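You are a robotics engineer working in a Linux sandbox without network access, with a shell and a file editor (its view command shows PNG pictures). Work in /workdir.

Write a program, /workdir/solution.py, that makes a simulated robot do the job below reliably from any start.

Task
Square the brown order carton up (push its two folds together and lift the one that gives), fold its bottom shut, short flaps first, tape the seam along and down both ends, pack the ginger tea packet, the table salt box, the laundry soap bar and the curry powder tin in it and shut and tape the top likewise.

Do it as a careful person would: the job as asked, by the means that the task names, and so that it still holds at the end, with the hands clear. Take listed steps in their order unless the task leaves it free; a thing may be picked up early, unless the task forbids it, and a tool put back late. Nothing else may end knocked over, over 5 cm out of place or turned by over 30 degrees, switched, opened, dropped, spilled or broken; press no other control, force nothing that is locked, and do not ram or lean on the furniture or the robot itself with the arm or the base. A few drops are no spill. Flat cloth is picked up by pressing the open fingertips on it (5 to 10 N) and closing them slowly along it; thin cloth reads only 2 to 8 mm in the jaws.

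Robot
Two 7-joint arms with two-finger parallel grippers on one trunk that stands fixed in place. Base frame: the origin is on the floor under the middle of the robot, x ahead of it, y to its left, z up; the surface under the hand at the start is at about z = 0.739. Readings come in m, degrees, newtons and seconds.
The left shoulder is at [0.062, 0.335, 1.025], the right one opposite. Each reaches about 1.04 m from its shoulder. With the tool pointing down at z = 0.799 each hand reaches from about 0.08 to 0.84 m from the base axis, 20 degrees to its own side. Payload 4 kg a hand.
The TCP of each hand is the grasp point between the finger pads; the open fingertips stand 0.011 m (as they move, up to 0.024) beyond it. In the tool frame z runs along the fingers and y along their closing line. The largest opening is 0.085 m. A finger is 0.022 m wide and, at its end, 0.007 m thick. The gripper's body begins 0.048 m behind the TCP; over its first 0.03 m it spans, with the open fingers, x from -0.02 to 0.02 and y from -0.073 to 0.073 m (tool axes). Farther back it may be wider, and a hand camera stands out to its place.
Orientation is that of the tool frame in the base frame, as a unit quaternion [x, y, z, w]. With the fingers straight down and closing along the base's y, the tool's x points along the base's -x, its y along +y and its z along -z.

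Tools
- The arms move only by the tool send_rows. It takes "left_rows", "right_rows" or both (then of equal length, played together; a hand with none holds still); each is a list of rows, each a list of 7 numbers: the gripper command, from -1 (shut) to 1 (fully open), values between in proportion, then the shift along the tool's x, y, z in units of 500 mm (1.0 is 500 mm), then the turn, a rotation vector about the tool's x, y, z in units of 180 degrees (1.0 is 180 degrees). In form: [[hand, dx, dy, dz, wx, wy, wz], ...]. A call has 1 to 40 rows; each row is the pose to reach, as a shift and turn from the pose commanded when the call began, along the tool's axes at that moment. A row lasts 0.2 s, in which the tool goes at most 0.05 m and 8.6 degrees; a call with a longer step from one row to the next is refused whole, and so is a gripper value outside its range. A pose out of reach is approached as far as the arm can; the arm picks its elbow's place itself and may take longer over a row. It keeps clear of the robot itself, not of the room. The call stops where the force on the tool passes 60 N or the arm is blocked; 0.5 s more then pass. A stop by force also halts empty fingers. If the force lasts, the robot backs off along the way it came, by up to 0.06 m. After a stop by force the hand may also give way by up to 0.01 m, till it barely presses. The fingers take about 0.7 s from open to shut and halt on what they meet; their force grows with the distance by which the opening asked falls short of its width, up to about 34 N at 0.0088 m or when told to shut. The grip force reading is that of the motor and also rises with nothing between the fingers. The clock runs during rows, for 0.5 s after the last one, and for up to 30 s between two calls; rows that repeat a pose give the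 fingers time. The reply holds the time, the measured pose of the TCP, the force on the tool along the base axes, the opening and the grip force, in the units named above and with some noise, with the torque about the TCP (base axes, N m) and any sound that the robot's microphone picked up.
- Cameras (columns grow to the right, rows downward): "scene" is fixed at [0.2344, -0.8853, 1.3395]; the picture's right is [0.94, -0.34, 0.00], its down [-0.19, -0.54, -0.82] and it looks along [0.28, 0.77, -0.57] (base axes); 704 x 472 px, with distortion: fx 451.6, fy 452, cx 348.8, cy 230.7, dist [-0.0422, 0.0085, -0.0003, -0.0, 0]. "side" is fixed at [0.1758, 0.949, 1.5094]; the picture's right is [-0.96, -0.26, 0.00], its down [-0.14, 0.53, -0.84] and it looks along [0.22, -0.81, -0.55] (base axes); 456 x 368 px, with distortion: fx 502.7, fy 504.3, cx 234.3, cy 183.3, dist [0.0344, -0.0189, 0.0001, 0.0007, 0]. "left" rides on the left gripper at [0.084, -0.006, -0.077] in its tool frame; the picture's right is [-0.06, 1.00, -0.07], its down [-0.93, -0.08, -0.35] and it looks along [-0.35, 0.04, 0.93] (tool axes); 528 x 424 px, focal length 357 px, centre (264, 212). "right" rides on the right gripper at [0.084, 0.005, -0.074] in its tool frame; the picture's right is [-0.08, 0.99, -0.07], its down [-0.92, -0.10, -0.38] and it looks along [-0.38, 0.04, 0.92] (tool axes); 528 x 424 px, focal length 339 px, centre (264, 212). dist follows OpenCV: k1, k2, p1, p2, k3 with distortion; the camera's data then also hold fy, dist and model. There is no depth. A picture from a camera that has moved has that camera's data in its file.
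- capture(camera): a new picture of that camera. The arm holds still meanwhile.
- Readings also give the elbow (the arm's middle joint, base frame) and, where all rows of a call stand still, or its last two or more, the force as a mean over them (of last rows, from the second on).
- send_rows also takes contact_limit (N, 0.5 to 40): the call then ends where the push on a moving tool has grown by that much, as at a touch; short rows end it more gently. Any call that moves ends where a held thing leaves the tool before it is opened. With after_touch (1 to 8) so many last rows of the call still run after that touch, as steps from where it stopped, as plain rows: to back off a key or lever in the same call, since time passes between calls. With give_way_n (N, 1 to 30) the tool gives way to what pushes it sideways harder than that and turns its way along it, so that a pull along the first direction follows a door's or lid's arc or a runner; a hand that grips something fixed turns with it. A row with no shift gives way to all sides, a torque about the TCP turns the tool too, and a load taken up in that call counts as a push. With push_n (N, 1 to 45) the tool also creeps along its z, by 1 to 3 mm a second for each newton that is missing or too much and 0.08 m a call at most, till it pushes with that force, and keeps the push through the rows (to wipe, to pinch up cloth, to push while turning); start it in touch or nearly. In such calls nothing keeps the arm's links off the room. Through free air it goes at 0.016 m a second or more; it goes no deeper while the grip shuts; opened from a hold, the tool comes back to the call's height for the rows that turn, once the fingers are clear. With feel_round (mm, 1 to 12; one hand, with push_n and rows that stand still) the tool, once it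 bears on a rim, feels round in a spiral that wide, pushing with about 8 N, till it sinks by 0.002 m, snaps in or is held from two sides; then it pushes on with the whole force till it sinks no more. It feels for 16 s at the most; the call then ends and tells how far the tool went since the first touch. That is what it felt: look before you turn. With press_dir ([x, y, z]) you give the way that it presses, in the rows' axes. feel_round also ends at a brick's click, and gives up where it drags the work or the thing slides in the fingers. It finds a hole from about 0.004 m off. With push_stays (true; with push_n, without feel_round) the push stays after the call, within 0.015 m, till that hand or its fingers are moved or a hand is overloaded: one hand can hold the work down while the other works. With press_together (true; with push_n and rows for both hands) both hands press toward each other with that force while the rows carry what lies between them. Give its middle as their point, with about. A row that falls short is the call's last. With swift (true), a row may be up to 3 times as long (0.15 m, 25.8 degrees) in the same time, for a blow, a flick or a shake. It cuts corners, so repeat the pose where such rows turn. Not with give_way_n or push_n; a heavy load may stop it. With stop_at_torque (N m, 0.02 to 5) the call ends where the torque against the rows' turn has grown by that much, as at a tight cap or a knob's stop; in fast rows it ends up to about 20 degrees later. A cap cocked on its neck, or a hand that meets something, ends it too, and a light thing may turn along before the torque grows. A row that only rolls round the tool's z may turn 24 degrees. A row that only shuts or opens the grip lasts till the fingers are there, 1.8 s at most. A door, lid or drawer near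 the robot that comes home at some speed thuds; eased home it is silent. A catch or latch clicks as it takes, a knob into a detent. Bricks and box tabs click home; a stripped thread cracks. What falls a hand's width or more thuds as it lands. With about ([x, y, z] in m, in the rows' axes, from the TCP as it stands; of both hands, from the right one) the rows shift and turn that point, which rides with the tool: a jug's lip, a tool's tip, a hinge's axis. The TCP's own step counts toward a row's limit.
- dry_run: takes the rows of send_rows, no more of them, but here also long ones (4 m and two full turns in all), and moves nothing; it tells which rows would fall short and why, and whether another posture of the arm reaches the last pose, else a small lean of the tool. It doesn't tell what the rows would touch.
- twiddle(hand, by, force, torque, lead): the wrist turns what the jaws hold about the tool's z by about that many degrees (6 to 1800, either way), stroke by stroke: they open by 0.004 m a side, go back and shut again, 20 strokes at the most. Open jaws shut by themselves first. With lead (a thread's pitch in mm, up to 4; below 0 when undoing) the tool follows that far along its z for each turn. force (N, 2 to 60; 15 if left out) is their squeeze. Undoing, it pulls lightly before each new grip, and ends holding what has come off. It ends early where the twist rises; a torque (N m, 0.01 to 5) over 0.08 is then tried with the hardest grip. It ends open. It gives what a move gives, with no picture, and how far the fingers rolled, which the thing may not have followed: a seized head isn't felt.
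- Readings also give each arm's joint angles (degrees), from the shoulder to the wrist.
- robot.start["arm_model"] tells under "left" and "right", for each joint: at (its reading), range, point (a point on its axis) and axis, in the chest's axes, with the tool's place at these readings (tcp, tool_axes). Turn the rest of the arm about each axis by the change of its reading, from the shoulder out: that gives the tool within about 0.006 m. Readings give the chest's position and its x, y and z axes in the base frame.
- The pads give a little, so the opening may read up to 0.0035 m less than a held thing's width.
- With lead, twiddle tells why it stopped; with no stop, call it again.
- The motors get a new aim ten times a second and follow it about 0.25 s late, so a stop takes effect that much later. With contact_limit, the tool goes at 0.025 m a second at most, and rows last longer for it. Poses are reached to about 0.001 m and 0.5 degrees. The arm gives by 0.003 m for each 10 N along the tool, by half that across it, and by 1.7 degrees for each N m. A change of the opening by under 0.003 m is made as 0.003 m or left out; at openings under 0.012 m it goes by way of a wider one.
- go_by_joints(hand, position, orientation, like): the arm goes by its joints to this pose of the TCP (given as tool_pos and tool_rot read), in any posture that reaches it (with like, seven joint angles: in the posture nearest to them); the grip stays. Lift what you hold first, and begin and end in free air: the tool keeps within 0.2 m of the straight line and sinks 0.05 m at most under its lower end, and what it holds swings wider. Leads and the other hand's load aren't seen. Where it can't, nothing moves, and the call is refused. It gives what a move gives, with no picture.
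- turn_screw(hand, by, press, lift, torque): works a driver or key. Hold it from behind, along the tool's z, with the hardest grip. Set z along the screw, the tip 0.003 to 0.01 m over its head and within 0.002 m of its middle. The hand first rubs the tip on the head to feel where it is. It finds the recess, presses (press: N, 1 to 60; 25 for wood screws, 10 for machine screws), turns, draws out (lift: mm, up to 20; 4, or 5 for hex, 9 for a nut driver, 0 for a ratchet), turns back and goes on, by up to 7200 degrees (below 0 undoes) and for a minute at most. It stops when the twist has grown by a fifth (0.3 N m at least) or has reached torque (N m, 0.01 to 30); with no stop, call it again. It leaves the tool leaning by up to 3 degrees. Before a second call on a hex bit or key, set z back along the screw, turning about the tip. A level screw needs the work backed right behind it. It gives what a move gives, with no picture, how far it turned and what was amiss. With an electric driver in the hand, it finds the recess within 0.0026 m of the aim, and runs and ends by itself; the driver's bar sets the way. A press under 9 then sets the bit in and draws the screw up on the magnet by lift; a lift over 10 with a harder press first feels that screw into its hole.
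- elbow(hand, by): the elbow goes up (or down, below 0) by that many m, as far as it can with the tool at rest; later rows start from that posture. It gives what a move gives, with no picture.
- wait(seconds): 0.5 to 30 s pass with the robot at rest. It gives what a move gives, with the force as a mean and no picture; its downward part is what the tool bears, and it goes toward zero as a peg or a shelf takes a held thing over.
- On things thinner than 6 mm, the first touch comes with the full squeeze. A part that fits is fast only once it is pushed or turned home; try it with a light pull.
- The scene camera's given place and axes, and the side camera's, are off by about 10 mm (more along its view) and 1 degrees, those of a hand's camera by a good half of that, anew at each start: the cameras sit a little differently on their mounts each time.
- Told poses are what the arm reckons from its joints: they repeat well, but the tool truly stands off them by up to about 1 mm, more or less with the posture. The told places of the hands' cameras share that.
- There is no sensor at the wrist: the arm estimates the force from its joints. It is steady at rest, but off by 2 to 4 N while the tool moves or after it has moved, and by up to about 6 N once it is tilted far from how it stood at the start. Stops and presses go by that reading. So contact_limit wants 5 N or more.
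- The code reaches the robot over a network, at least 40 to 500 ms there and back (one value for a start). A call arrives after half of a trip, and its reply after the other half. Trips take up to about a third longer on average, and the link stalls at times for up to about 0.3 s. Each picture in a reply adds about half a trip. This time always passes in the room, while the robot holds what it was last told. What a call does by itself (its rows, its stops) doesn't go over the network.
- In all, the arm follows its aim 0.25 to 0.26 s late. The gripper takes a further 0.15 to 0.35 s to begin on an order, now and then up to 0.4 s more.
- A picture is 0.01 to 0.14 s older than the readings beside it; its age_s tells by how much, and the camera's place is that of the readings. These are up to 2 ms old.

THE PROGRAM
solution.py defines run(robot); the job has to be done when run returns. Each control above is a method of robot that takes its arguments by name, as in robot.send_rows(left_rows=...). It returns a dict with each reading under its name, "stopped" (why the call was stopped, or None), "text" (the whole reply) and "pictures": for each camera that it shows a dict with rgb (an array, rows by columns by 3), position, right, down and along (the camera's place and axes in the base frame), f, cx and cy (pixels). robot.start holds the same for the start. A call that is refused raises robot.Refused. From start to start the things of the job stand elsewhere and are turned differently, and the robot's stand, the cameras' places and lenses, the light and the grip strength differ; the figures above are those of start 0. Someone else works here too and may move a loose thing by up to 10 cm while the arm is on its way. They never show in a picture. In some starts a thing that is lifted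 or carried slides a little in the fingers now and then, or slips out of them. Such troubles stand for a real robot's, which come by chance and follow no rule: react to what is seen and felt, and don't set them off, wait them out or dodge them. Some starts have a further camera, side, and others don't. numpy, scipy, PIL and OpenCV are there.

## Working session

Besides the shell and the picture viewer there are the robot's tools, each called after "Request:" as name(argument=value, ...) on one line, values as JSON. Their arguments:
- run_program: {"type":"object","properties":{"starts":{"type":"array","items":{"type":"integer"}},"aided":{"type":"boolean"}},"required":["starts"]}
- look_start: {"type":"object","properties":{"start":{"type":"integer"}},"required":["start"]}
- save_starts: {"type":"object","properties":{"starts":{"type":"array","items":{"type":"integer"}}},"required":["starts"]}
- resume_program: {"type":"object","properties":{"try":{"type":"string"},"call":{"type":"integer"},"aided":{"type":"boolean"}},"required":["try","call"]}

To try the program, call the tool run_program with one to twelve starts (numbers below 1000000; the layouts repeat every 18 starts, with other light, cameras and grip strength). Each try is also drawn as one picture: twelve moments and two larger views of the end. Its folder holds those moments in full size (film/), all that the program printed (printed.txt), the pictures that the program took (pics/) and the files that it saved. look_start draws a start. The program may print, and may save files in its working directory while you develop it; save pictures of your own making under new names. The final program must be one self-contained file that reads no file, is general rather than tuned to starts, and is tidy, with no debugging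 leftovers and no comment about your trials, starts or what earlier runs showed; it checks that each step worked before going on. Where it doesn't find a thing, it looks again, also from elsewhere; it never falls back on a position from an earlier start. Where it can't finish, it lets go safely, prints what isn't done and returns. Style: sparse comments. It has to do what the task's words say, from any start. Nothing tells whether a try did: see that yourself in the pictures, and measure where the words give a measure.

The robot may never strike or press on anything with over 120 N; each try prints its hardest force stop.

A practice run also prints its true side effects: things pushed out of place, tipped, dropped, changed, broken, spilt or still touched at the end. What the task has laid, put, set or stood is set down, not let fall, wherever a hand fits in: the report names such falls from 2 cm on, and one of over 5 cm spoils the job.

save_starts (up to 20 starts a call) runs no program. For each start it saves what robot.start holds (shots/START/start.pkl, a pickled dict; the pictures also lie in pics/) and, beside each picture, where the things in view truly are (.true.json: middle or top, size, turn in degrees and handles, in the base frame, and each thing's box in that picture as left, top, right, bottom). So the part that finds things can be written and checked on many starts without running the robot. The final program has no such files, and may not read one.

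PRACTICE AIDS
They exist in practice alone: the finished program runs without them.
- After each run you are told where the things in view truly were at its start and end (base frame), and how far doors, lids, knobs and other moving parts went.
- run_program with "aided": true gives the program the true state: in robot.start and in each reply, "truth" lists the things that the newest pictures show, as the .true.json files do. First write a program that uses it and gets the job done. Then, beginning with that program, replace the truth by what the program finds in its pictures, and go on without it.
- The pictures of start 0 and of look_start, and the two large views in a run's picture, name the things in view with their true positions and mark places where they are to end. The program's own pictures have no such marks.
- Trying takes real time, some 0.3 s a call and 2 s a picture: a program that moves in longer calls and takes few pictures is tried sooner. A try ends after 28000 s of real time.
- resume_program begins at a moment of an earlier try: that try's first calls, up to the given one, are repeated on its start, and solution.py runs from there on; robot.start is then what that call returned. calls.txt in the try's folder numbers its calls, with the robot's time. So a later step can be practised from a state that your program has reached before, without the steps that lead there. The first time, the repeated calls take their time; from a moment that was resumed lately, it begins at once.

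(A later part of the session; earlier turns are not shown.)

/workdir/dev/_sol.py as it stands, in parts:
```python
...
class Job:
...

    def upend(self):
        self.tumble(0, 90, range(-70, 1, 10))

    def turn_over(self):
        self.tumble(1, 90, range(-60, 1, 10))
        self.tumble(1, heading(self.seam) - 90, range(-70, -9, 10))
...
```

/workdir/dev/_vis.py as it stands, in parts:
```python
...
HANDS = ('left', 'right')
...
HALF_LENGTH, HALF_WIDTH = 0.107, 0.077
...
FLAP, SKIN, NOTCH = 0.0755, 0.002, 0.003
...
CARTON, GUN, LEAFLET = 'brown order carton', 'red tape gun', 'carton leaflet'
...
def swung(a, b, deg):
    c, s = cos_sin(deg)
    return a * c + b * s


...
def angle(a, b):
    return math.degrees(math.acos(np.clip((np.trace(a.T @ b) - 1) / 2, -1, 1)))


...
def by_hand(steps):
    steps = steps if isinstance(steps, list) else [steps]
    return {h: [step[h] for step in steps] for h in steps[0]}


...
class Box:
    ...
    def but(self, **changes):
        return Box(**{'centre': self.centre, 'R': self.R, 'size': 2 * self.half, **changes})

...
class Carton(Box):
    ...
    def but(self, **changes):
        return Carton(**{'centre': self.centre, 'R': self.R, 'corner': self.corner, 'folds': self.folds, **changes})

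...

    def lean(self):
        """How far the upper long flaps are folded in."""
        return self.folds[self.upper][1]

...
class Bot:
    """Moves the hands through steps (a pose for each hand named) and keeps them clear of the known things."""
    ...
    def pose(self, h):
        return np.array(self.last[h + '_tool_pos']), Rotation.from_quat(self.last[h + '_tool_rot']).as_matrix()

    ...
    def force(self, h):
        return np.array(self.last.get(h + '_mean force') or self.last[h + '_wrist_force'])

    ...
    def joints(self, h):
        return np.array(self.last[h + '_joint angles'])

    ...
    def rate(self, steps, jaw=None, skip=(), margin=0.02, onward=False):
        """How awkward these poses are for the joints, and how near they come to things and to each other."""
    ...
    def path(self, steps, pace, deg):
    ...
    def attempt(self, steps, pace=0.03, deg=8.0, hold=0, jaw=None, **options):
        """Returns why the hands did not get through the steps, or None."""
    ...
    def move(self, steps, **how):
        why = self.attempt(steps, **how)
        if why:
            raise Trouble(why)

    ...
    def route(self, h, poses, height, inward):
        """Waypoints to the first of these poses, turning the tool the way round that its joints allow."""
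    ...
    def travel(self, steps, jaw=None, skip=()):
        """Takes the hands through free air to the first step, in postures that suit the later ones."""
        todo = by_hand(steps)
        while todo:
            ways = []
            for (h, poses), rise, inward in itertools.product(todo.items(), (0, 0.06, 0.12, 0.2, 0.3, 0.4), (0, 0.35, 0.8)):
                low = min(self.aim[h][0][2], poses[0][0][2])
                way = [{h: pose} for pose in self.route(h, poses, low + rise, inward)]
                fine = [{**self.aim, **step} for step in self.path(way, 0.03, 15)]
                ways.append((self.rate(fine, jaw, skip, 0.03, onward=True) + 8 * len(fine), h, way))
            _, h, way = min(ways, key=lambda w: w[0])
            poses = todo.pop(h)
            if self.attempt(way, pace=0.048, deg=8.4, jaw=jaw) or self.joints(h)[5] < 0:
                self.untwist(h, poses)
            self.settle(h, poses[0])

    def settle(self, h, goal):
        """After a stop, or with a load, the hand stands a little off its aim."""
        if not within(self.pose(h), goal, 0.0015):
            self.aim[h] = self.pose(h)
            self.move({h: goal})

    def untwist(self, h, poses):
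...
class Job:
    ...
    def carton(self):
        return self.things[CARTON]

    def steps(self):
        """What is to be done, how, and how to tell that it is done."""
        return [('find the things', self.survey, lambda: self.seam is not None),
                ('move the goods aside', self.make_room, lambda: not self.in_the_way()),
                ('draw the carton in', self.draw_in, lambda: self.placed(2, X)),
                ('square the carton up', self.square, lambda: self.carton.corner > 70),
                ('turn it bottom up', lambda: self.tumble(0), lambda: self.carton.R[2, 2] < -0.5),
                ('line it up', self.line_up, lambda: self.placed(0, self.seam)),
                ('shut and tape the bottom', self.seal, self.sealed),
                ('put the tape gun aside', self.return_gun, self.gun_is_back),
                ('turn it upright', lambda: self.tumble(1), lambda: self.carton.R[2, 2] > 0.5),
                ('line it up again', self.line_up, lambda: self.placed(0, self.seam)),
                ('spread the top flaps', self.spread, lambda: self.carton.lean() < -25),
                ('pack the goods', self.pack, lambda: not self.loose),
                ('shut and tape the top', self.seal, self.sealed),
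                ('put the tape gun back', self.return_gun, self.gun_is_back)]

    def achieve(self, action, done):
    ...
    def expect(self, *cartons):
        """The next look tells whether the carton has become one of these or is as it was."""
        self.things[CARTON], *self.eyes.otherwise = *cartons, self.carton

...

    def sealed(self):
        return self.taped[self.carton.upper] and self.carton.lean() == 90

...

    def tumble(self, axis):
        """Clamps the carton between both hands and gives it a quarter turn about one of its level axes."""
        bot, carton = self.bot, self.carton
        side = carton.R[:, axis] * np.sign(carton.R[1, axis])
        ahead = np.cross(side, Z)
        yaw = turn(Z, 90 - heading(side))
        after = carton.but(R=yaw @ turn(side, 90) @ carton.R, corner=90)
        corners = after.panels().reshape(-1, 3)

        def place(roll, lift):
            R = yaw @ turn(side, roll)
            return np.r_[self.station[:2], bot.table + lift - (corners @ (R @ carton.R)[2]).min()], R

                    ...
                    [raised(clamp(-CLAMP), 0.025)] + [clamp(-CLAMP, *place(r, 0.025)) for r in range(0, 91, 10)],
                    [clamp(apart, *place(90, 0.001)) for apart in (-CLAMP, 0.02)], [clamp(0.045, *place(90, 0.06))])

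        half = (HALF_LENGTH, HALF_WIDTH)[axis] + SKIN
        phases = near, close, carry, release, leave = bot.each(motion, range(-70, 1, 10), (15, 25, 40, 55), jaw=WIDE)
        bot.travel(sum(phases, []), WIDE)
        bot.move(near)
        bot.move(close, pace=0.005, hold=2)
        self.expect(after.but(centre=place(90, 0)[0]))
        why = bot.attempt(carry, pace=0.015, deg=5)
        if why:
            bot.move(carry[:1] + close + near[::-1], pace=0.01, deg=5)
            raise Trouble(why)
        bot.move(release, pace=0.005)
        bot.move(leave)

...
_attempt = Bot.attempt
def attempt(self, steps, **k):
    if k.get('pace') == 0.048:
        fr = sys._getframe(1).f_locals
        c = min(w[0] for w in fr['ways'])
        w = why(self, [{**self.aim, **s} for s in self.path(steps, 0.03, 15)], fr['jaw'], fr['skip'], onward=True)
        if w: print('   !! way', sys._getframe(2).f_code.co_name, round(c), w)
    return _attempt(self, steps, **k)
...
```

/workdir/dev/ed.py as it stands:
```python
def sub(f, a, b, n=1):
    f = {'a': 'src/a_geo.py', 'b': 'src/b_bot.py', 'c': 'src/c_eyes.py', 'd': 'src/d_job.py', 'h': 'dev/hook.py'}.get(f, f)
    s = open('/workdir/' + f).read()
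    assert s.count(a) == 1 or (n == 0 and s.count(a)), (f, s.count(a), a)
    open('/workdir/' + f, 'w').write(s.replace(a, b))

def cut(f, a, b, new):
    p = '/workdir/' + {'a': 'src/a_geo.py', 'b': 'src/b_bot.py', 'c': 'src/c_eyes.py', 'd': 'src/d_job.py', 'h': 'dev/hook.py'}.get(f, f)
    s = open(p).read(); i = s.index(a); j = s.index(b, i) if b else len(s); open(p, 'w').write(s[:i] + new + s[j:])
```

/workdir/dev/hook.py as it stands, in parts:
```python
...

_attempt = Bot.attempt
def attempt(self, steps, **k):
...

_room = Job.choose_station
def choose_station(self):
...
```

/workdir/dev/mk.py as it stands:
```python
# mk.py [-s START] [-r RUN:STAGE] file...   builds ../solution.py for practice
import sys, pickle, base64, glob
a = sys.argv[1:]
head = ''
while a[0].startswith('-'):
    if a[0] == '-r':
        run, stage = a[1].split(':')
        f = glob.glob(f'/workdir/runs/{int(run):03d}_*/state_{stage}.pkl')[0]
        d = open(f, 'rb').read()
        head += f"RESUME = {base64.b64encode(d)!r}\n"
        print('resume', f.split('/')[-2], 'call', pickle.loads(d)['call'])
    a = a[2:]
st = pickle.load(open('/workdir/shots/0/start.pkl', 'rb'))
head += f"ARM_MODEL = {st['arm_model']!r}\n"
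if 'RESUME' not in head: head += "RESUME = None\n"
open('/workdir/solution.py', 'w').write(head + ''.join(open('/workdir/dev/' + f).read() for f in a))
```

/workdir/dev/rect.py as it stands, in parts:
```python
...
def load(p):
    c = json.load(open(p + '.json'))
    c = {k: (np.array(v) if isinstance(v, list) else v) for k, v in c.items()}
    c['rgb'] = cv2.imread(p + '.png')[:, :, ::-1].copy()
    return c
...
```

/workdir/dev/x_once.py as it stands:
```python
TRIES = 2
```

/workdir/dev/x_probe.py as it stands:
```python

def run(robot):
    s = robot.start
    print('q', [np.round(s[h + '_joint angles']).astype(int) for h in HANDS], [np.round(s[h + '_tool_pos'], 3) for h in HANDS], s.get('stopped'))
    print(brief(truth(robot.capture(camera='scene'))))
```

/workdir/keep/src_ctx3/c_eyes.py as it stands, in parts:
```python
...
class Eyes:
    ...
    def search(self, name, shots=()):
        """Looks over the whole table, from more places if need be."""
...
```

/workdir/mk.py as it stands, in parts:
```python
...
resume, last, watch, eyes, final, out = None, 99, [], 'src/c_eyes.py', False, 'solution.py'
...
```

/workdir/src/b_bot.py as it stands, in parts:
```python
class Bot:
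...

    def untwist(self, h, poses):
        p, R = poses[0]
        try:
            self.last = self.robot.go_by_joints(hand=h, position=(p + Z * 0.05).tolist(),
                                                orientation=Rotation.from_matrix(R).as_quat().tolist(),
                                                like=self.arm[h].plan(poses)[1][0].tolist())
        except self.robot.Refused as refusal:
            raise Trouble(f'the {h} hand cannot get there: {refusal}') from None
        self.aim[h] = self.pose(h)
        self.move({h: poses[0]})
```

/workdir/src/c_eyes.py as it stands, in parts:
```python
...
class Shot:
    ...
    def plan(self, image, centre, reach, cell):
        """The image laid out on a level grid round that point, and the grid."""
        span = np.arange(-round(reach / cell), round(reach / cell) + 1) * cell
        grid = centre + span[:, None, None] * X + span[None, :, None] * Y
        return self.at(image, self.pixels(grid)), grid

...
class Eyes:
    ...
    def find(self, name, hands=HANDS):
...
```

View /workdir/v/a.png

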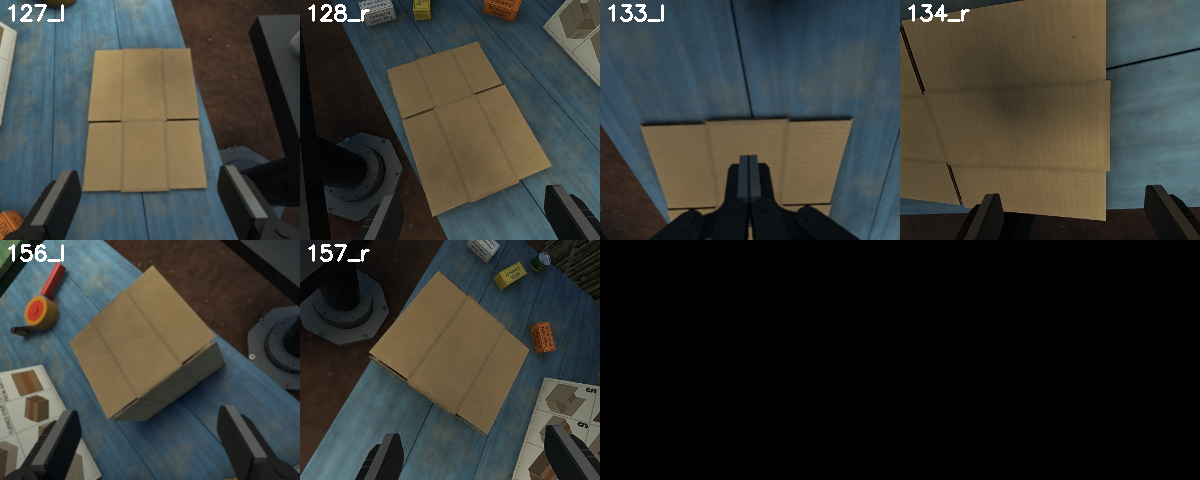

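Request:
resume_program(try="068_start3013", call=129, aided=true)

```text
start 3013: the program ran to its end; ended at 323 s after 1 calls; force stops 0; side effects: none; picture: runs/070_start3013/film.png
truly, at the start (base frame, m): brown order carton middle [0.705, -0.191, 0.746], turned -84.0 degrees; ginger tea packet middle [0.674, 0.065, 0.762], turned -55.0 degrees; brown order carton inside top [0.66, -0.195, 0.823], turned -84.0 degrees; table salt box middle [0.537, -0.019, 0.764], turned 150.0 degrees; laundry soap bar middle [0.547, 0.211, 0.761], turned 70.0 degrees; curry powder tin middle [0.438, -0.111, 0.765], turned 37.0 degrees; brown order carton back bottom flap middle [0.631, -0.349, 0.755], turned to 0.0 degrees (shut 90.0, open 0.0); brown order carton front bottom flap middle [0.616, -0.2, 0.746], turned to 0.0 degrees (shut 90.0, open 0.0); brown order carton right bottom flap middle [0.638, -0.378, 0.749], turned to -0.0 degrees (shut 90.0, open 0.0); brown order carton left bottom flap middle [0.617, -0.169, 0.753], turned to 0.0 degrees (shut 90.0, open 0.0); brown order carton back wall middle [0.719, -0.34, 0.755], turned to 178.0 degrees (shut 90.0, open 0.0); brown order carton right wall middle [0.722, -0.37, 0.749], turned to 2.0 degrees (shut 90.0, open 0.0); brown order carton left wall middle [0.702, -0.161, 0.753], turned to 2.0 degrees (shut 90.0, open 0.0)
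truly, at the end (base frame, m): brown order carton middle [0.515, -0.15, 0.746], turned -90.0 degrees; ginger tea packet middle [0.75, 0.11, 0.762], turned -45.0 degrees; brown order carton inside top [0.471, -0.15, 0.823], turned -90.0 degrees; table salt box middle [0.419, 0.221, 0.764], turned -180.0 degrees; laundry soap bar middle [0.547, 0.211, 0.761], turned 70.0 degrees; curry powder tin middle [0.609, 0.35, 0.765], turned 37.0 degrees; brown order carton right wall middle [0.516, -0.266, 0.822], turned to 82.7 degrees (shut 90.0, open 0.0); brown order carton left wall middle [0.515, -0.052, 0.823], turned to 82.7 degrees (shut 90.0, open 0.0); brown order carton right bottom flap middle [0.431, -0.266, 0.822], turned to -0.0 degrees (shut 90.0, open 0.0); brown order carton left bottom flap middle [0.43, -0.053, 0.823], turned to -0.0 degrees (shut 90.0, open 0.0); brown order carton right top flap middle [0.601, -0.265, 0.822], turned to -0.0 degrees (shut 90.0, open 0.0); brown order carton left top flap middle [0.6, -0.052, 0.823], turned to -0.0 degrees (shut 90.0, open 0.0); brown order carton back wall middle [0.515, -0.168, 0.899], turned to 97.3 degrees (shut 90.0, open 0.0); brown order carton back bottom flap middle [0.427, -0.169, 0.899], turned to 0.0 degrees (shut 90.0, open 0.0); brown order carton back top flap middle [0.604, -0.168, 0.899], turned to 0.0 degrees (shut 90.0, open 0.0); brown order carton front bottom flap middle [0.426, -0.15, 0.746], turned to 0.0 degrees (shut 90.0, open 0.0)
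truly, parts that move: brown order carton back bottom flap turns from 90 (shut) to 0 (open) degrees: 0 at the start, 0 to 0 on the way, 0 at the end; brown order carton front bottom flap turns from 90 (shut) to 0 (open) degrees: 0 at the start, 0 to 0 on the way, 0 at the end; brown order carton right bottom flap turns from 90 (shut) to 0 (open) degrees: -0 at the start, -0 to -0 on the way, -0 at the end; brown order carton left bottom flap turns from 90 (shut) to 0 (open) degrees: 0 at the start, 0 to 0 on the way, -0 at the end; brown order carton back wall turns from 90 (shut) to 0 (open) degrees: 178 at the start, 46.8 to 178 on the way, 97.3 at the end; brown order carton right wall turns from 90 (shut) to 0 (open) degrees: 2 at the start, 2 to 133.2 on the way, 82.7 at the end; brown order carton left wall turns from 90 (shut) to 0 (open) degrees: 2 at the start, 2 to 133.2 on the way, 82.7 at the end; brown order carton left top flap turns from 90 (shut) to 0 (open) degrees: 0 at the start, 0 to 0 on the way, -0 at the end
q [array([-39, 101, -90, 120, -62, -25,  24]), array([-48,  61, -13, 108, -67,  75,  57])] [array([0.512, 0.008, 0.886]), array([ 0.511, -0.319,  0.884])] None
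rw:83 [0.515, -0.15, 0.746] y-90.0 t0
```

Request:
resume_program(try="068_start3013", call=131, aided=true)

```text
start 3013: the program ran to its end; ended at 330 s after 1 calls; force stops 0; side effects: none; picture: runs/071_start3013/film.png
truly, at the start (base frame, m): brown order carton middle [0.705, -0.191, 0.746], turned -84.0 degrees; ginger tea packet middle [0.674, 0.065, 0.762], turned -55.0 degrees; brown order carton inside top [0.66, -0.195, 0.823], turned -84.0 degrees; table salt box middle [0.537, -0.019, 0.764], turned 150.0 degrees; laundry soap bar middle [0.547, 0.211, 0.761], turned 70.0 degrees; curry powder tin middle [0.438, -0.111, 0.765], turned 37.0 degrees; brown order carton back bottom flap middle [0.631, -0.349, 0.755], turned to 0.0 degrees (shut 90.0, open 0.0); brown order carton front bottom flap middle [0.616, -0.2, 0.746], turned to 0.0 degrees (shut 90.0, open 0.0); brown order carton right bottom flap middle [0.638, -0.378, 0.749], turned to -0.0 degrees (shut 90.0, open 0.0); brown order carton left bottom flap middle [0.617, -0.169, 0.753], turned to 0.0 degrees (shut 90.0, open 0.0); brown order carton back wall middle [0.719, -0.34, 0.755], turned to 178.0 degrees (shut 90.0, open 0.0); brown order carton right wall middle [0.722, -0.37, 0.749], turned to 2.0 degrees (shut 90.0, open 0.0); brown order carton left wall middle [0.702, -0.161, 0.753], turned to 2.0 degrees (shut 90.0, open 0.0)
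truly, at the end (base frame, m): brown order carton middle [0.514, -0.149, 0.746], turned -89.0 degrees; ginger tea packet middle [0.75, 0.11, 0.762], turned -45.0 degrees; table salt box middle [0.419, 0.221, 0.764], turned -180.0 degrees; laundry soap bar middle [0.547, 0.211, 0.761], turned 70.0 degrees; curry powder tin middle [0.609, 0.35, 0.765], turned 37.0 degrees; brown order carton right wall middle [0.517, -0.277, 0.82], turned to 73.8 degrees (shut 90.0, open 0.0); brown order carton left wall middle [0.512, -0.064, 0.821], turned to 73.8 degrees (shut 90.0, open 0.0); brown order carton right bottom flap middle [0.432, -0.279, 0.819], turned to -0.0 degrees (shut 90.0, open 0.0); brown order carton right top flap middle [0.602, -0.275, 0.819], turned to -0.0 degrees (shut 90.0, open 0.0); brown order carton left top flap middle [0.597, -0.062, 0.821], turned to -0.0 degrees (shut 90.0, open 0.0); brown order carton back wall middle [0.515, -0.191, 0.894], turned to 106.2 degrees (shut 90.0, open 0.0); brown order carton left bottom flap middle [0.427, -0.066, 0.821], turned to 0.2 degrees (shut 90.0, open 0.0); brown order carton back bottom flap middle [0.426, -0.193, 0.894], turned to 0.0 degrees (shut 90.0, open 0.0); brown order carton back top flap middle [0.604, -0.189, 0.894], turned to 0.0 degrees (shut 90.0, open 0.0); brown order carton front top flap middle [0.603, -0.147, 0.746], turned to 0.0 degrees (shut 90.0, open 0.0); brown order carton front bottom flap middle [0.425, -0.151, 0.746], turned to 0.0 degrees (shut 90.0, open 0.0)
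truly, parts that move: brown order carton back bottom flap turns from 90 (shut) to 0 (open) degrees: 0 at the start, 0 to 0 on the way, 0 at the end; brown order carton front bottom flap turns from 90 (shut) to 0 (open) degrees: 0 at the start, 0 to 0 on the way, 0 at the end; brown order carton right bottom flap turns from 90 (shut) to 0 (open) degrees: -0 at the start, -0 to -0 on the way, -0 at the end; brown order carton left bottom flap turns from 90 (shut) to 0 (open) degrees: 0 at the start, 0 to 0.2 on the way, 0.2 at the end; brown order carton back wall turns from 90 (shut) to 0 (open) degrees: 178 at the start, 97.3 to 178 on the way, 106.2 at the end; brown order carton right wall turns from 90 (shut) to 0 (open) degrees: 2 at the start, 2 to 82.7 on the way, 73.8 at the end; brown order carton left wall turns from 90 (shut) to 0 (open) degrees: 2 at the start, 2 to 82.7 on the way, 73.8 at the end; brown order carton right top flap turns from 90 (shut) to 0 (open) degrees: -0 at the start, -0 to -0 on the way, -0 at the end
q [array([   4,   50,   -3,  122, -110,   66,   35]), array([-48,  61, -13, 108, -68,  75,  57])] [array([0.512, 0.007, 0.885]), array([ 0.511, -0.319,  0.884])] None
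rw:74 [0.514, -0.149, 0.746] y-89.0 t0
```

```bash
cd /workdir; python3 - <<'E'
import glob,re
for d in sorted(glob.glob('runs/06[1-9]_*/log.txt')):
    st=0; out=[]; L=open(d).read().split('\n'); lastl=''
    for k,l in enumerate(L):
        if l.startswith('====='): st=int(l.split()[1])
        q=re.search(r'\|(\w) .* q\[(.*?)\]',l)
        if 'go_by_joints' in l: out.append(f'{st}GO{q[1]}({l.split()[2][:6]} {prev[q[1]][5]})')
        if q: prev={**globals().get('prev',{}),q[1]:q[2].split()}
        if 'tumble:bot.move(near)' in l: out.append(f"{st}T{prev['l'][5]}/{prev['r'][5]}")
    if out: print(d.split('start')[1][:-8],' '.join(out)[:200])
E
for d in runs/068_*; do echo -n "${d: -4}: "; grep go_by $d/calls.txt | awk '{printf "%s ", $1}'; echo; done
```

```text
206 4GOl(tumble -9) 4T64/50 7T22/78 7GOl(tumble -35) 7T41/61
207 4T27/83 6GOr(tape:t 116) 7T23/80 7GOl(achiev -117) 7T48/57
208 4GOl(tumble -24) 4T67/72 7T22/68 7GOl(achiev -118) 7T48/47
209 4T9/63 7T10/80 7GOl(achiev -117) 7T44/70
210 4T40/68 8T35/60 8GOl(tumble -23) 8T46/6
211 4T54/67 8T45/70 8T15/25
212 4GOl(tumble -44) 4T46/88 8T37/84 8GOl(tumble -34) 8T43/66
213 4T28/96 8T14/87 8GOl(achiev -118) 8T69/77
214 4T41/68 8T33/86 8GOl(tumble -29) 8T42/68
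215 4T63/48 8T12/77 8GOl(achiev -117) 8GOr(tumble -19) 8T58/42
212 4T23/87 4GOl(achiev -117)
216 4GOl(tumble -9) 4T64/92 8T21/95 8T26/63 8GOl(achiev -117) 12GOl(fold_l 50)
219 4GOl(tumble -12) 4T61/91 8T40/66 8GOl(tumble -35) 8T70/48
221 4T14/100
223 4GOl(tumble -26) 4T71/89 8T43/79 8GOl(tumble -33) 8T42/67
228 4T3/69 8GOl(tumble -2) 8T46/63 8GOl(tumble -16) 8T46/11
212 6GOr(withdr -96) 6GOr(withdr -96) 6GOr(withdr -96) 6GOr(withdr -96)
221 4T13/100 8GOl(tumble -2) 8T19/92 8GOl(tumble -24) 8T43/58
246 4T19/73 8T37/80 8GOl(tumble -21) 8T45/30
247 4T40/73 8T45/81 8T9/35
248 4T23/86 4GOl(achiev -117) 8T56/79 8T26/69 8GOl(achiev -117)
3013 4T22/74 4GOl(achiev -118)
3006: 230 249 
3007: 
3008: 
3009: 142 177 274 
3010: 170 282 393 
3011: 278 294 
3012: 228 269 351 
3013: 130 
3014: 125 241 
3015: 214 262 282 
```

```bash
cd /workdir && cat > dev/x_elbow.py <<'E'

def travel(self, steps, jaw=None, skip=()):
    todo = by_hand(steps)
    while todo:
        ways = []
        for (h, poses), rise, inward in itertools.product(todo.items(), (0, 0.06, 0.12, 0.2, 0.3, 0.4), (0, 0.35, 0.8)):
            low = min(self.aim[h][0][2], poses[0][0][2])
            way = [{h: pose} for pose in self.route(h, poses, low + rise, inward)]
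            fine = [{**self.aim, **step} for step in self.path(way, 0.03, 15)]
            ways.append((self.rate(fine, jaw, skip, 0.03, onward=True) + 8 * len(fine), h, way))
        _, h, way = min(ways, key=lambda w: w[0])
        poses = todo.pop(h)
        fine = self.path(way, 0.048, 8.4)
        for k in range(0, len(fine), 8):
            why = _attempt(self, fine[k:k + 8], pace=0.049, deg=8.5, jaw=jaw)
            _, q, el = self.arm[h].plan([self.aim[h]])
            lack = el[0][2] - self.last[h + '_elbow'][2]
            print('   plan', np.round(q[0]).astype(int), 'lack', round(lack, 3))
            if lack > 0.05:
                p0 = self.pose(h)
                self.last = self.robot.elbow(hand=h, by=float(lack))
                print('   lack now', round(el[0][2] - self.last[h + '_elbow'][2], 3), ((self.pose(h)[0] - p0[0]) * 1000).round(1), round(angle(p0[1], self.pose(h)[1]), 1))
        if why or self.joints(h)[5] < 0:
            self.untwist(h, poses)
        self.settle(h, poses[0])
Bot.travel = travel
_move = Bot.attempt
def attempt2(self, steps, **k):
    r = _move(self, steps, **k)
    print('      q', *[np.round(self.joints(h)).astype(int) for h in HANDS])
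    return r
Bot.attempt = attempt2
E
./mk.py -r 69_3013:4 -l 4 dev/x_once.py dev/x_elbow.py
```

```text
resume /workdir/runs/069_start3013/state_4_136.pkl
```

Request:
resume_program(try="069_start3013", call=136, aided=true)

```text
start 3013: the program ran to its end; ended at 377 s after 26 calls; force stops 0; side effects: none; picture: runs/072_start3013/film.png
truly, at the start (base frame, m): brown order carton middle [0.705, -0.191, 0.746], turned -84.0 degrees; ginger tea packet middle [0.674, 0.065, 0.762], turned -55.0 degrees; brown order carton inside top [0.66, -0.195, 0.823], turned -84.0 degrees; table salt box middle [0.537, -0.019, 0.764], turned 150.0 degrees; laundry soap bar middle [0.547, 0.211, 0.761], turned 70.0 degrees; curry powder tin middle [0.438, -0.111, 0.765], turned 37.0 degrees; brown order carton back bottom flap middle [0.631, -0.349, 0.755], turned to 0.0 degrees (shut 90.0, open 0.0); brown order carton front bottom flap middle [0.616, -0.2, 0.746], turned to 0.0 degrees (shut 90.0, open 0.0); brown order carton right bottom flap middle [0.638, -0.378, 0.749], turned to -0.0 degrees (shut 90.0, open 0.0); brown order carton left bottom flap middle [0.617, -0.169, 0.753], turned to 0.0 degrees (shut 90.0, open 0.0); brown order carton back wall middle [0.719, -0.34, 0.755], turned to 178.0 degrees (shut 90.0, open 0.0); brown order carton right wall middle [0.722, -0.37, 0.749], turned to 2.0 degrees (shut 90.0, open 0.0); brown order carton left wall middle [0.702, -0.161, 0.753], turned to 2.0 degrees (shut 90.0, open 0.0)
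truly, at the end (base frame, m): brown order carton middle [0.424, -0.14, 0.871], turned -90.0 degrees; ginger tea packet middle [0.75, 0.11, 0.762], turned -45.0 degrees; brown order carton inside top [0.501, -0.14, 0.915], turned -90.0 degrees; table salt box middle [0.42, 0.221, 0.764], turned 180.0 degrees; laundry soap bar middle [0.547, 0.211, 0.761], turned 70.0 degrees; curry powder tin middle [0.609, 0.35, 0.765], turned 37.0 degrees; brown order carton right bottom flap middle [0.501, -0.247, 0.956], turned to -0.0 degrees (shut 90.0, open 0.0); brown order carton left bottom flap middle [0.502, -0.033, 0.956], turned to -0.0 degrees (shut 90.0, open 0.0); brown order carton front bottom flap middle [0.424, -0.14, 0.96], turned to 0.0 degrees (shut 90.0, open 0.0); brown order carton back bottom flap middle [0.578, -0.14, 0.96], turned to -0.0 degrees (shut 90.0, open 0.0); brown order carton right wall middle [0.501, -0.247, 0.871], turned to 90.1 degrees (shut 90.0, open 0.0); brown order carton left wall middle [0.502, -0.033, 0.871], turned to 90.1 degrees (shut 90.0, open 0.0); brown order carton back wall middle [0.578, -0.14, 0.871], turned to 89.9 degrees (shut 90.0, open 0.0); brown order carton left top flap middle [0.502, -0.033, 0.786], turned to -0.0 degrees (shut 90.0, open 0.0); brown order carton right top flap middle [0.501, -0.247, 0.786], turned to -0.0 degrees (shut 90.0, open 0.0); brown order carton front top flap middle [0.425, -0.14, 0.782], turned to 0.3 degrees (shut 90.0, open 0.0)
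truly, parts that move: brown order carton back bottom flap turns from 90 (shut) to 0 (open) degrees: 0 at the start, 0 to 0 on the way, -0 at the end; brown order carton front bottom flap turns from 90 (shut) to 0 (open) degrees: 0 at the start, 0 to 0 on the way, 0 at the end; brown order carton right bottom flap turns from 90 (shut) to 0 (open) degrees: -0 at the start, -0 to -0 on the way, -0 at the end; brown order carton left bottom flap turns from 90 (shut) to 0 (open) degrees: 0 at the start, 0 to 0 on the way, -0 at the end; brown order carton back wall turns from 90 (shut) to 0 (open) degrees: 178 at the start, 47.1 to 178 on the way, 89.9 at the end; brown order carton right wall turns from 90 (shut) to 0 (open) degrees: 2 at the start, 2 to 132.9 on the way, 90.1 at the end; brown order carton left wall turns from 90 (shut) to 0 (open) degrees: 2 at the start, 2 to 132.9 on the way, 90.1 at the end; brown order carton left top flap turns from 90 (shut) to 0 (open) degrees: 0 at the start, 0 to 0 on the way, -0 at the end
reached 5 end setbacks 0
```

```bash
cd /workdir && sed 's/ F\[[^]]*\] gap[0-9]* g[0-9]*//g; s/  */ /g' runs/072_start3013/log.txt | cut -c1-150 | head -70
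```

```text
===== 4 turn it bottom up call 136 cpu 1
 best tumble motion [(3, (0, 0))] 
137 321s tumble:travel |r q[-48 41 -32 84 -34 86 111] 
 plan [-39 38 -16 85 -42 92 118] lack 0.014
138 323s tumble:travel |r q[-49 53 -22 97 -51 80 81] 
 plan [-36 50 0 98 -61 92 89] lack 0.014
139 325s tumble:travel |r q[-49 62 -14 108 -66 74 56] 
 plan [-39 60 0 108 -73 85 60] lack 0.009
140 328s tumble:travel |l q[-28 47 -62 90 -21 54 73] 
 plan [ 7 31 0 91 -61 77 101] lack 0.068
141 331s tumble:travel elbow |l q[ -4 32 -16 91 -54 71 97] 
 lack now 0.004 [-0.5 -0.8 0.2] 0.2
142 333s tumble:travel |l q[ -6 43 -13 105 -76 66 69] 
 plan [ 3 42 0 106 -81 74 71] lack 0.005
143 336s tumble:travel |l q[ -6 51 -16 120 -106 58 44] 
 plan [ 6 49 0 121 -108 69 40] lack 0.009
144 337s tumble:travel |l q[ -5 52 -16 122 -110 57 40] 
 plan [ 7 50 0 122 -111 68 35] lack 0.01
145 338s tumble:bot.move(near) |l |r 
 q [ -3 61 -14 120 -114 60 48] [-48 70 -14 106 -67 72 62]
146 341s tumble:bot.move(close, pace=0.005, hold=2 |l d[ 1 4 -1] |r d[ 0 -4 0] 
 q [ 1 61 -16 118 -118 58 48] [-46 70 -16 109 -71 68 65]
147 347s tumble:why = bot.attempt(carry, pace=0.01 |l d[ 1 4 -1] |r d[ 0 -4 -1] 
 q [ 1 61 -11 84 -63 78 -91] [-24 54 0 89 -51 89 -52]
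148 350s tumble:bot.move(release, pace=0.005) |l |r 
 q [ -1 63 -10 84 -62 78 -88] [-25 57 1 87 -49 90 -50]
149 352s tumble:bot.move(leave) |l |r 
 q [ -4 56 -10 85 -61 82 -92] [-27 52 2 84 -48 96 -55]
150 354s achieve:travel |l q[ -6 48 -18 84 -51 79 -49] 
 plan [ 4 47 0 84 -61 87 -43] lack 0.007
151 357s achieve:travel |l q[-10 40 -28 82 -40 76 0] 
 plan [ 7 36 0 82 -55 86 9] lack 0.013
152 359s achieve:travel |l q[-15 33 -41 79 -29 74 48] 
 plan [ 9 27 0 80 -48 85 62] lack 0.019
153 362s achieve:travel |l q[-21 27 -55 76 -18 72 97] 
 plan [ 13 18 0 77 -42 82 114] lack 0.022
154 363s achieve:travel |l q[-22 26 -57 76 -17 72 103] 
 plan [ 13 17 0 77 -42 82 121] lack 0.022
155 366s achieve:travel |r q[-32 46 -9 82 -42 95 -16] 
 plan [-35 47 -14 82 -39 94 -18] lack -0.002
156 368s achieve:travel |r q[-38 41 -21 79 -34 94 28] 
 plan [-34 39 -15 80 -37 96 31] lack 0.004
157 370s achieve:travel |r q[-43 36 -34 75 -27 94 72] 
 plan [-43 34 -33 76 -28 95 72] lack 0.002
158 373s achieve:travel |r q[-48 31 -47 70 -19 95 114] 
 plan [-43 28 -37 71 -25 97 119] lack 0.01
159 375s achieve:travel |r q[-50 30 -54 67 -15 96 136] 
 plan [-44 25 -39 68 -23 98 142] lack 0.014
 find 161 s82 s57 f89 f28 brown orde err [ 1.1 -0.9 -0.8] dy-0.1 corner 90.2 folds [1. 1. 0. 0.] | rw:90 [0.424, -0.14, 0.871] y-90.0 t90 moved [ 2. -
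===== 5 end call 161 cpu 2
162 shot rw:90 [0.424, -0.14, 0.871] y-90.0 t90
```

```bash
cd /workdir && python3 - <<'E'
exec(open('dev/ed.py').read())
sub('b', """            if self.attempt(way, pace=0.048, deg=8.4, jaw=jaw) or self.joints(h)[5] < 0:
                self.untwist(h, poses)
            self.settle(h, poses[0])
""", """            if not self.follow(h, way, jaw):
                self.untwist(h, poses)
            self.raise_elbow(h, poses)
            self.settle(h, poses[0])

    def follow(self, h, way, jaw):
        """Returns whether the hand got there with its wrist bent the right way."""
        fine = self.path(way, 0.048, 8.4)
        tilted = not self.load[h] and max(step[h][1][2, 2] for step in fine) > -0.7
        stride = 8 if tilted else len(fine)
        for k in range(0, len(fine), stride):
            self.raise_elbow(h, by_hand(fine[k:k + stride])[h])
            if self.attempt(fine[k:k + stride], pace=0.049, deg=8.5, jaw=jaw):
                return False
        return self.joints(h)[5] > 0

    def raise_elbow(self, h, poses):
        \"\"\"Left to itself, the arm lets its elbow sink till the wrist is straight and flips over.\"\"\"
        sunk = self.arm[h].plan(poses)[2][0, 2] - self.last[h + '_elbow'][2]
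        if sunk > 0.035:
            with contextlib.suppress(self.robot.Refused):
                self.last = self.robot.elbow(hand=h, by=float(sunk))
""".replace('@@',''))
E
```

```text
  File "<stdin>", line 5
    """, """            if not self.follow(h, way, jaw):
         ^^^^^^^^^^^^^^^^^^^^^^^^^^^^^^^^^^^^^^^^^^^^^^^
SyntaxError: invalid syntax. Perhaps you forgot a comma?
```

```bash
cd /workdir && python3 - <<'E'
exec(open('dev/ed.py').read())
sub('b', '''            if self.attempt(way, pace=0.048, deg=8.4, jaw=jaw) or self.joints(h)[5] < 0:
                self.untwist(h, poses)
            self.settle(h, poses[0])
''', '''            if not self.follow(h, way, jaw):
                self.untwist(h, poses)
            self.raise_elbow(h, poses)
            self.settle(h, poses[0])

    def follow(self, h, way, jaw):
        """Returns whether the hand got there with its wrist bent the right way."""
        fine = self.path(way, 0.048, 8.4)
        tilted = not self.load[h] and max(step[h][1][2, 2] for step in fine) > -0.7
        stride = 8 if tilted else len(fine)
        for k in range(0, len(fine), stride):
            self.raise_elbow(h, [self.aim[h]] + by_hand(fine[k:])[h])
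            if self.attempt(fine[k:k + stride], pace=0.049, deg=8.5, jaw=jaw):
                return False
        return self.joints(h)[5] > 0

    def raise_elbow(self, h, poses):
        """Left to itself, the arm lets its elbow sink till the wrist is straight and flips over."""
        sunk = self.arm[h].plan(poses)[2][0, 2] - self.last[h + '_elbow'][2]
        if sunk > 0.035:
            with contextlib.suppress(self.robot.Refused):
                self.last = self.robot.elbow(hand=h, by=float(sunk))
''')
cut('b', '    def untwist(self, h, poses):', '        except self.robot.Refused as refusal:', '''    def untwist(self, h, poses):
        """Going by the joints swings the hand wide, so that begins and ends high up."""
        def aloft(p, R):
            return np.r_[p[:2], max(p[2] + 0.03, self.table + 0.33)], R

        self.attempt({h: aloft(*self.aim[h])})
        p, R = aloft(*poses[0])
        try:
            self.last = self.robot.go_by_joints(hand=h, position=p.tolist(),
                                                orientation=Rotation.from_matrix(R).as_quat().tolist(),
                                                like=self.arm[h].plan([(p, R)] + poses)[1][0].tolist())
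''')
sub('a', '''    def lean(self):''', '''    def sheared(self, corner):
        """With that corner angle, and the front wall where it is."""
        shift = (swung(-X, Y, corner) - swung(-X, Y, self.corner)) * (HALF_WIDTH - SKIN)
        return self.but(centre=self.centre + self.R @ shift, corner=corner)

    def lean(self):''')
sub('d', "self.square, lambda: self.carton.corner > 70),", "self.square, self.is_square),")
sub('d', "lambda: self.tumble(0), lambda", "self.upend, lambda")
sub('d', '''    def sealed(self):''', '''    def is_square(self):
        return self.carton.corner > 74

    def sealed(self):''')
sub('d', '''    def tumble(self, axis):''', '''    def upend(self):
        self.achieve(self.square, self.is_square)
        self.tumble(0)

    def tumble(self, axis):''')
sub('d', "self.expect(after.but(centre=place(90, 0)[0]))", "self.expect(after.but(centre=place(90, 0)[0]), *(carton.sheared(corner) for corner in (60, 35) if axis == 0))")
cut('h', "_attempt = Bot.attempt", "_room = Job.choose_station", '''_follow = Bot.follow
def follow(self, h, steps, jaw):
    fr = sys._getframe(1).f_locals
    c = min(w[0] for w in fr['ways'])
    w = why(self, [{**self.aim, **s} for s in self.path(steps, 0.03, 15)], fr['jaw'], fr['skip'], onward=True)
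    if w: print('   !! way', sys._getframe(2).f_code.co_name, round(c), w)
    return _follow(self, h, steps, jaw)
Bot.follow = follow

''')
E
grep -n "def untwist" -A18 src/b_bot.py | tail -8; grep -n "_room = " -B3 dev/hook.py
for f in runs/06[1-9]_*/log.txt; do sed -n '/===== 3 /,/===== 4/p' $f | grep -o "corner [0-9.]* .*rw:[0-9]*" | tail -1 | awk '{printf "%s/%s ", $2, $NF}'; done; echo; grep -n "elbow\|def go_by" dev/fake.py | cut -c1-160
```

```text
201-        try:
202-            self.last = self.robot.go_by_joints(hand=h, position=p.tolist(),
203-                                                orientation=Rotation.from_matrix(R).as_quat().tolist(),
204-                                                like=self.arm[h].plan([(p, R)] + poses)[1][0].tolist())
205-        except self.robot.Refused as refusal:
206-            raise Trouble(f'the {h} hand cannot get there: {refusal}') from None
207-        self.aim[h] = self.pose(h)
208-        self.move({h: poses[0]})
155-    return _follow(self, h, steps, jaw)
156-Bot.follow = follow
157-
158:_room = Job.choose_station
82.8/rw:82 83.4/rw:84 82.0/rw:82 84.3/rw:85 83.3/rw:83 82.3/rw:82 82.9/rw:83 82.3/rw:81 82.1/rw:83 82.2/rw:81 82.8/rw:83 83.6/rw:83 82.8/rw:83 83.5/rw:84 81.7/rw:81 84.5/rw:85 81.9/rw:81 80.6/rw:83 
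```

```bash
cd /workdir && sed -i 's/return self.carton.corner > 74/return self.carton.corner > 76/' src/d_job.py && cat > dev/x_sag.py <<'E'

_upend = Job.upend
def upend(self):
    if not hasattr(self, 'once'):
        self.once = 1
        b = self.bot; b.last = b.robot.start; b.aim = {h: b.pose(h) for h in HANDS}
        self.expect(*(self.carton.sheared(c) for c in (60, 35)))
        self.eyes.find(CARTON)
    _upend(self)
Job.upend = upend
E
./mk.py -r 69_3013:4 -l 5 dev/x_once.py dev/x_sag.py; tail -3 runs/068_start3013/calls.txt
```

```text
resume /workdir/runs/069_start3013/state_4_136.pkl
291 877.3 s capture
292 882.6 s send_rows
293 888.9 s send_rows
```

Request:
resume_program(try="068_start3013", call=152, aided=true)

```text
start 3013: the program ran to its end; ended at 599 s after 102 calls; force stops 0; side effects: none; picture: runs/073_start3013/film.png
truly, at the start (base frame, m): brown order carton middle [0.705, -0.191, 0.746], turned -84.0 degrees; ginger tea packet middle [0.674, 0.065, 0.762], turned -55.0 degrees; brown order carton inside top [0.66, -0.195, 0.823], turned -84.0 degrees; table salt box middle [0.537, -0.019, 0.764], turned 150.0 degrees; laundry soap bar middle [0.547, 0.211, 0.761], turned 70.0 degrees; curry powder tin middle [0.438, -0.111, 0.765], turned 37.0 degrees; brown order carton back bottom flap middle [0.631, -0.349, 0.755], turned to 0.0 degrees (shut 90.0, open 0.0); brown order carton front bottom flap middle [0.616, -0.2, 0.746], turned to 0.0 degrees (shut 90.0, open 0.0); brown order carton right bottom flap middle [0.638, -0.378, 0.749], turned to -0.0 degrees (shut 90.0, open 0.0); brown order carton left bottom flap middle [0.617, -0.169, 0.753], turned to 0.0 degrees (shut 90.0, open 0.0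); brown order carton back wall middle [0.719, -0.34, 0.755], turned to 178.0 degrees (shut 90.0, open 0.0); brown order carton right wall middle [0.722, -0.37, 0.749], turned to 2.0 degrees (shut 90.0, open 0.0); brown order carton left wall middle [0.702, -0.161, 0.753], turned to 2.0 degrees (shut 90.0, open 0.0)
truly, at the end (base frame, m): brown order carton middle [0.425, -0.14, 0.871], turned -89.0 degrees; ginger tea packet middle [0.75, 0.11, 0.762], turned -45.0 degrees; brown order carton inside top [0.502, -0.139, 0.915], turned -89.0 degrees; table salt box middle [0.419, 0.221, 0.764], turned -180.0 degrees; laundry soap bar middle [0.547, 0.211, 0.761], turned 70.0 degrees; curry powder tin middle [0.609, 0.35, 0.765], turned 37.0 degrees; brown order carton right bottom flap middle [0.504, -0.247, 0.956], turned to -0.0 degrees (shut 90.0, open 0.0); brown order carton back bottom flap middle [0.579, -0.14, 0.96], turned to 0.0 degrees (shut 90.0, open 0.0); brown order carton right wall middle [0.504, -0.247, 0.871], turned to 88.7 degrees (shut 90.0, open 0.0)
truly, parts that move: brown order carton back bottom flap turns from 90 (shut) to 0 (open) degrees: 0 at the start, 0 to 0 on the way, 0 at the end; brown order carton front bottom flap turns from 90 (shut) to 0 (open) degrees: 0 at the start, 0 to 0.1 on the way, 0.1 at the end; brown order carton right bottom flap turns from 90 (shut) to 0 (open) degrees: -0 at the start, -0 to -0 on the way, -0 at the end; brown order carton left bottom flap turns from 90 (shut) to 0 (open) degrees: 0 at the start, 0 to 0.2 on the way, 0.2 at the end; brown order carton back wall turns from 90 (shut) to 0 (open) degrees: 178 at the start, 91.3 to 178 on the way, 91.3 at the end; brown order carton right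 wall turns from 90 (shut) to 0 (open) degrees: 2 at the start, 2 to 88.7 on the way, 88.7 at the end; brown order carton left wall turns from 90 (shut) to 0 (open) degrees: 2 at the start, 2 to 88.7 on the way, 88.7 at the end; brown order carton right top flap turns from 90 (shut) to 0 (open) degrees: -0 at the start, -0 to -0 on the way, -0 at the end
reached 4 turn it bottom up setbacks 4
```

```bash
cd /workdir && sed 's/ gap[0-9]* g[0-9]*//g; s/  */ /g' runs/073_start3013/log.txt | grep -v "travel |" | cut -c1-170 | head -60
```

```text
===== 4 turn it bottom up call 136 cpu 0
 find 158 s46 s49 s59 f29 f30 f18 s43 s40 s19 s24 s42 s50 s24 s22 s53 s56 s26 s27 s22 s26 s45 s54 s32 s37 s18 s21 s53 s53 s53 s53 s53 s58 brown orde err [ 89.4 -1.7 -124.
Setback: the brown order carton is not to be seen
 find 181 s45 s49 s59 f28 f29 f29 s43 s40 s19 s25 s42 s51 s23 s20 s52 s55 s26 s27 s23 s27 s46 s54 s32 s37 s21 s25 s52 s52 s57 s55 s43 s44 brown orde err [ 89.4 -1.7 -124.
Setback: the brown order carton is not to be seen
 find 209 s46 s49 s59 f27 f27 f35 s53 s49 s53 f13 f15 f12 s42 s39 s20 s24 s42 s51 s25 s22 s53 s56 s26 s28 s22 s27 s46 s54 s32 s37 s18 s22 s52 s52 s57 s54 s42 s44 brown or
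Setback: the brown order carton is not to be seen
216 557s achieve:travel elbow |l F[ 1 -2 0] q[-35 18 -32 94 -41 68 96] 
 find 237 s45 s49 s59 f27 f28 f30 s46 s54 s54 f19 f21 f11 s41 s39 s19 s21 s42 s50 s27 s23 s52 s55 s26 s27 s22 s27 s47 s54 s34 s37 s19 s24 s51 s52 s57 s56 s42 s44 brown or
Setback: the brown order carton is not to be seen
FAILED Traceback (most recent call last):
 File "solution.py", line 1709, in run
 job.achieve(action, done)
 ~~~~~~~~~~~^^^^^^^^^^^^^^
 File "solution.py", line 957, in achieve
 require(not upset and done(), 'trying again did not help')
 ~~~~~~~^^^^^^^^^^^^^^^^^^^^^^^^^^^^^^^^^^^^^^^^^^^^^^^^^^^
 File "solution.py", line 63, in require
 raise Trouble(problem)
<run_path>.Trouble: trying again did not help

238 shot rw:89 [0.425, -0.14, 0.871] y-89.0 t90
```

```bash
cd /workdir && python3 - <<'E'
import cv2,glob,numpy as np
fs=sorted(glob.glob('/workdir/runs/068_start3013/pics/*.png'))
sel=[f for f in fs if 170<int(f.split('/')[-1][:3])<240][:12]
ims=[cv2.putText(cv2.resize(cv2.imread(f),(300,240)),f.split('/')[-1][:5],(5,20),0,0.7,(255,255,255),2) for f in sel]; ims+=[ims[0]*0]*(-len(ims)%4)
cv2.imwrite('/workdir/v/a.png',np.vstack([np.hstack(ims[i:i+4]) for i in range(0,len(ims),4)]))
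E
```

```text
(no output)
```

View /workdir/v/a.png

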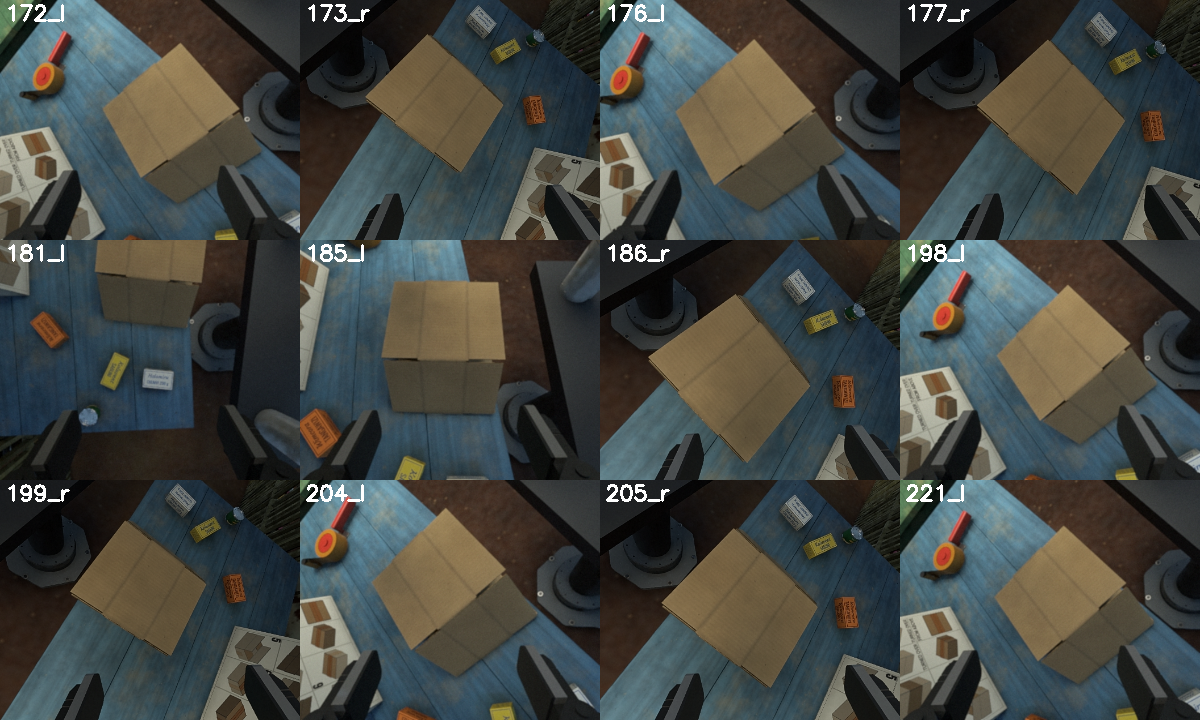

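```bash
cd /workdir && cat > dev/x_sag.py <<'E'

_mv, N = Bot.move, [0]
def move(self, steps, **k):
    if k.get('hold') == 14 and N[0] == 0:
        N[0] = 1; return
    if N[0] == 1:
        N[0] = 2; steps = steps[3:]
    return _mv(self, steps, **k)
Bot.move = move
_take = Job.take_gun
def take_gun(self, gun):
    b = self.bot
    print('LEFT before', b.force('left'), b.pose('left')[0] - b.aim['left'][0], b.pose('right')[0] - b.aim['right'][0])
    b.last = b.robot.elbow(hand='right', by=-0.06)
    b.last = b.robot.wait(seconds=1)
    print('LEFT after', b.force('left'), b.pose('left')[0] - b.aim['left'][0], b.pose('right')[0] - b.aim['right'][0])
    _take(self, gun)
Job.take_gun = take_gun
E
./mk.py -r 69_3013:3 -l 9 dev/x_once.py dev/x_sag.py
```

```text
resume /workdir/runs/069_start3013/state_3_112.pkl
```

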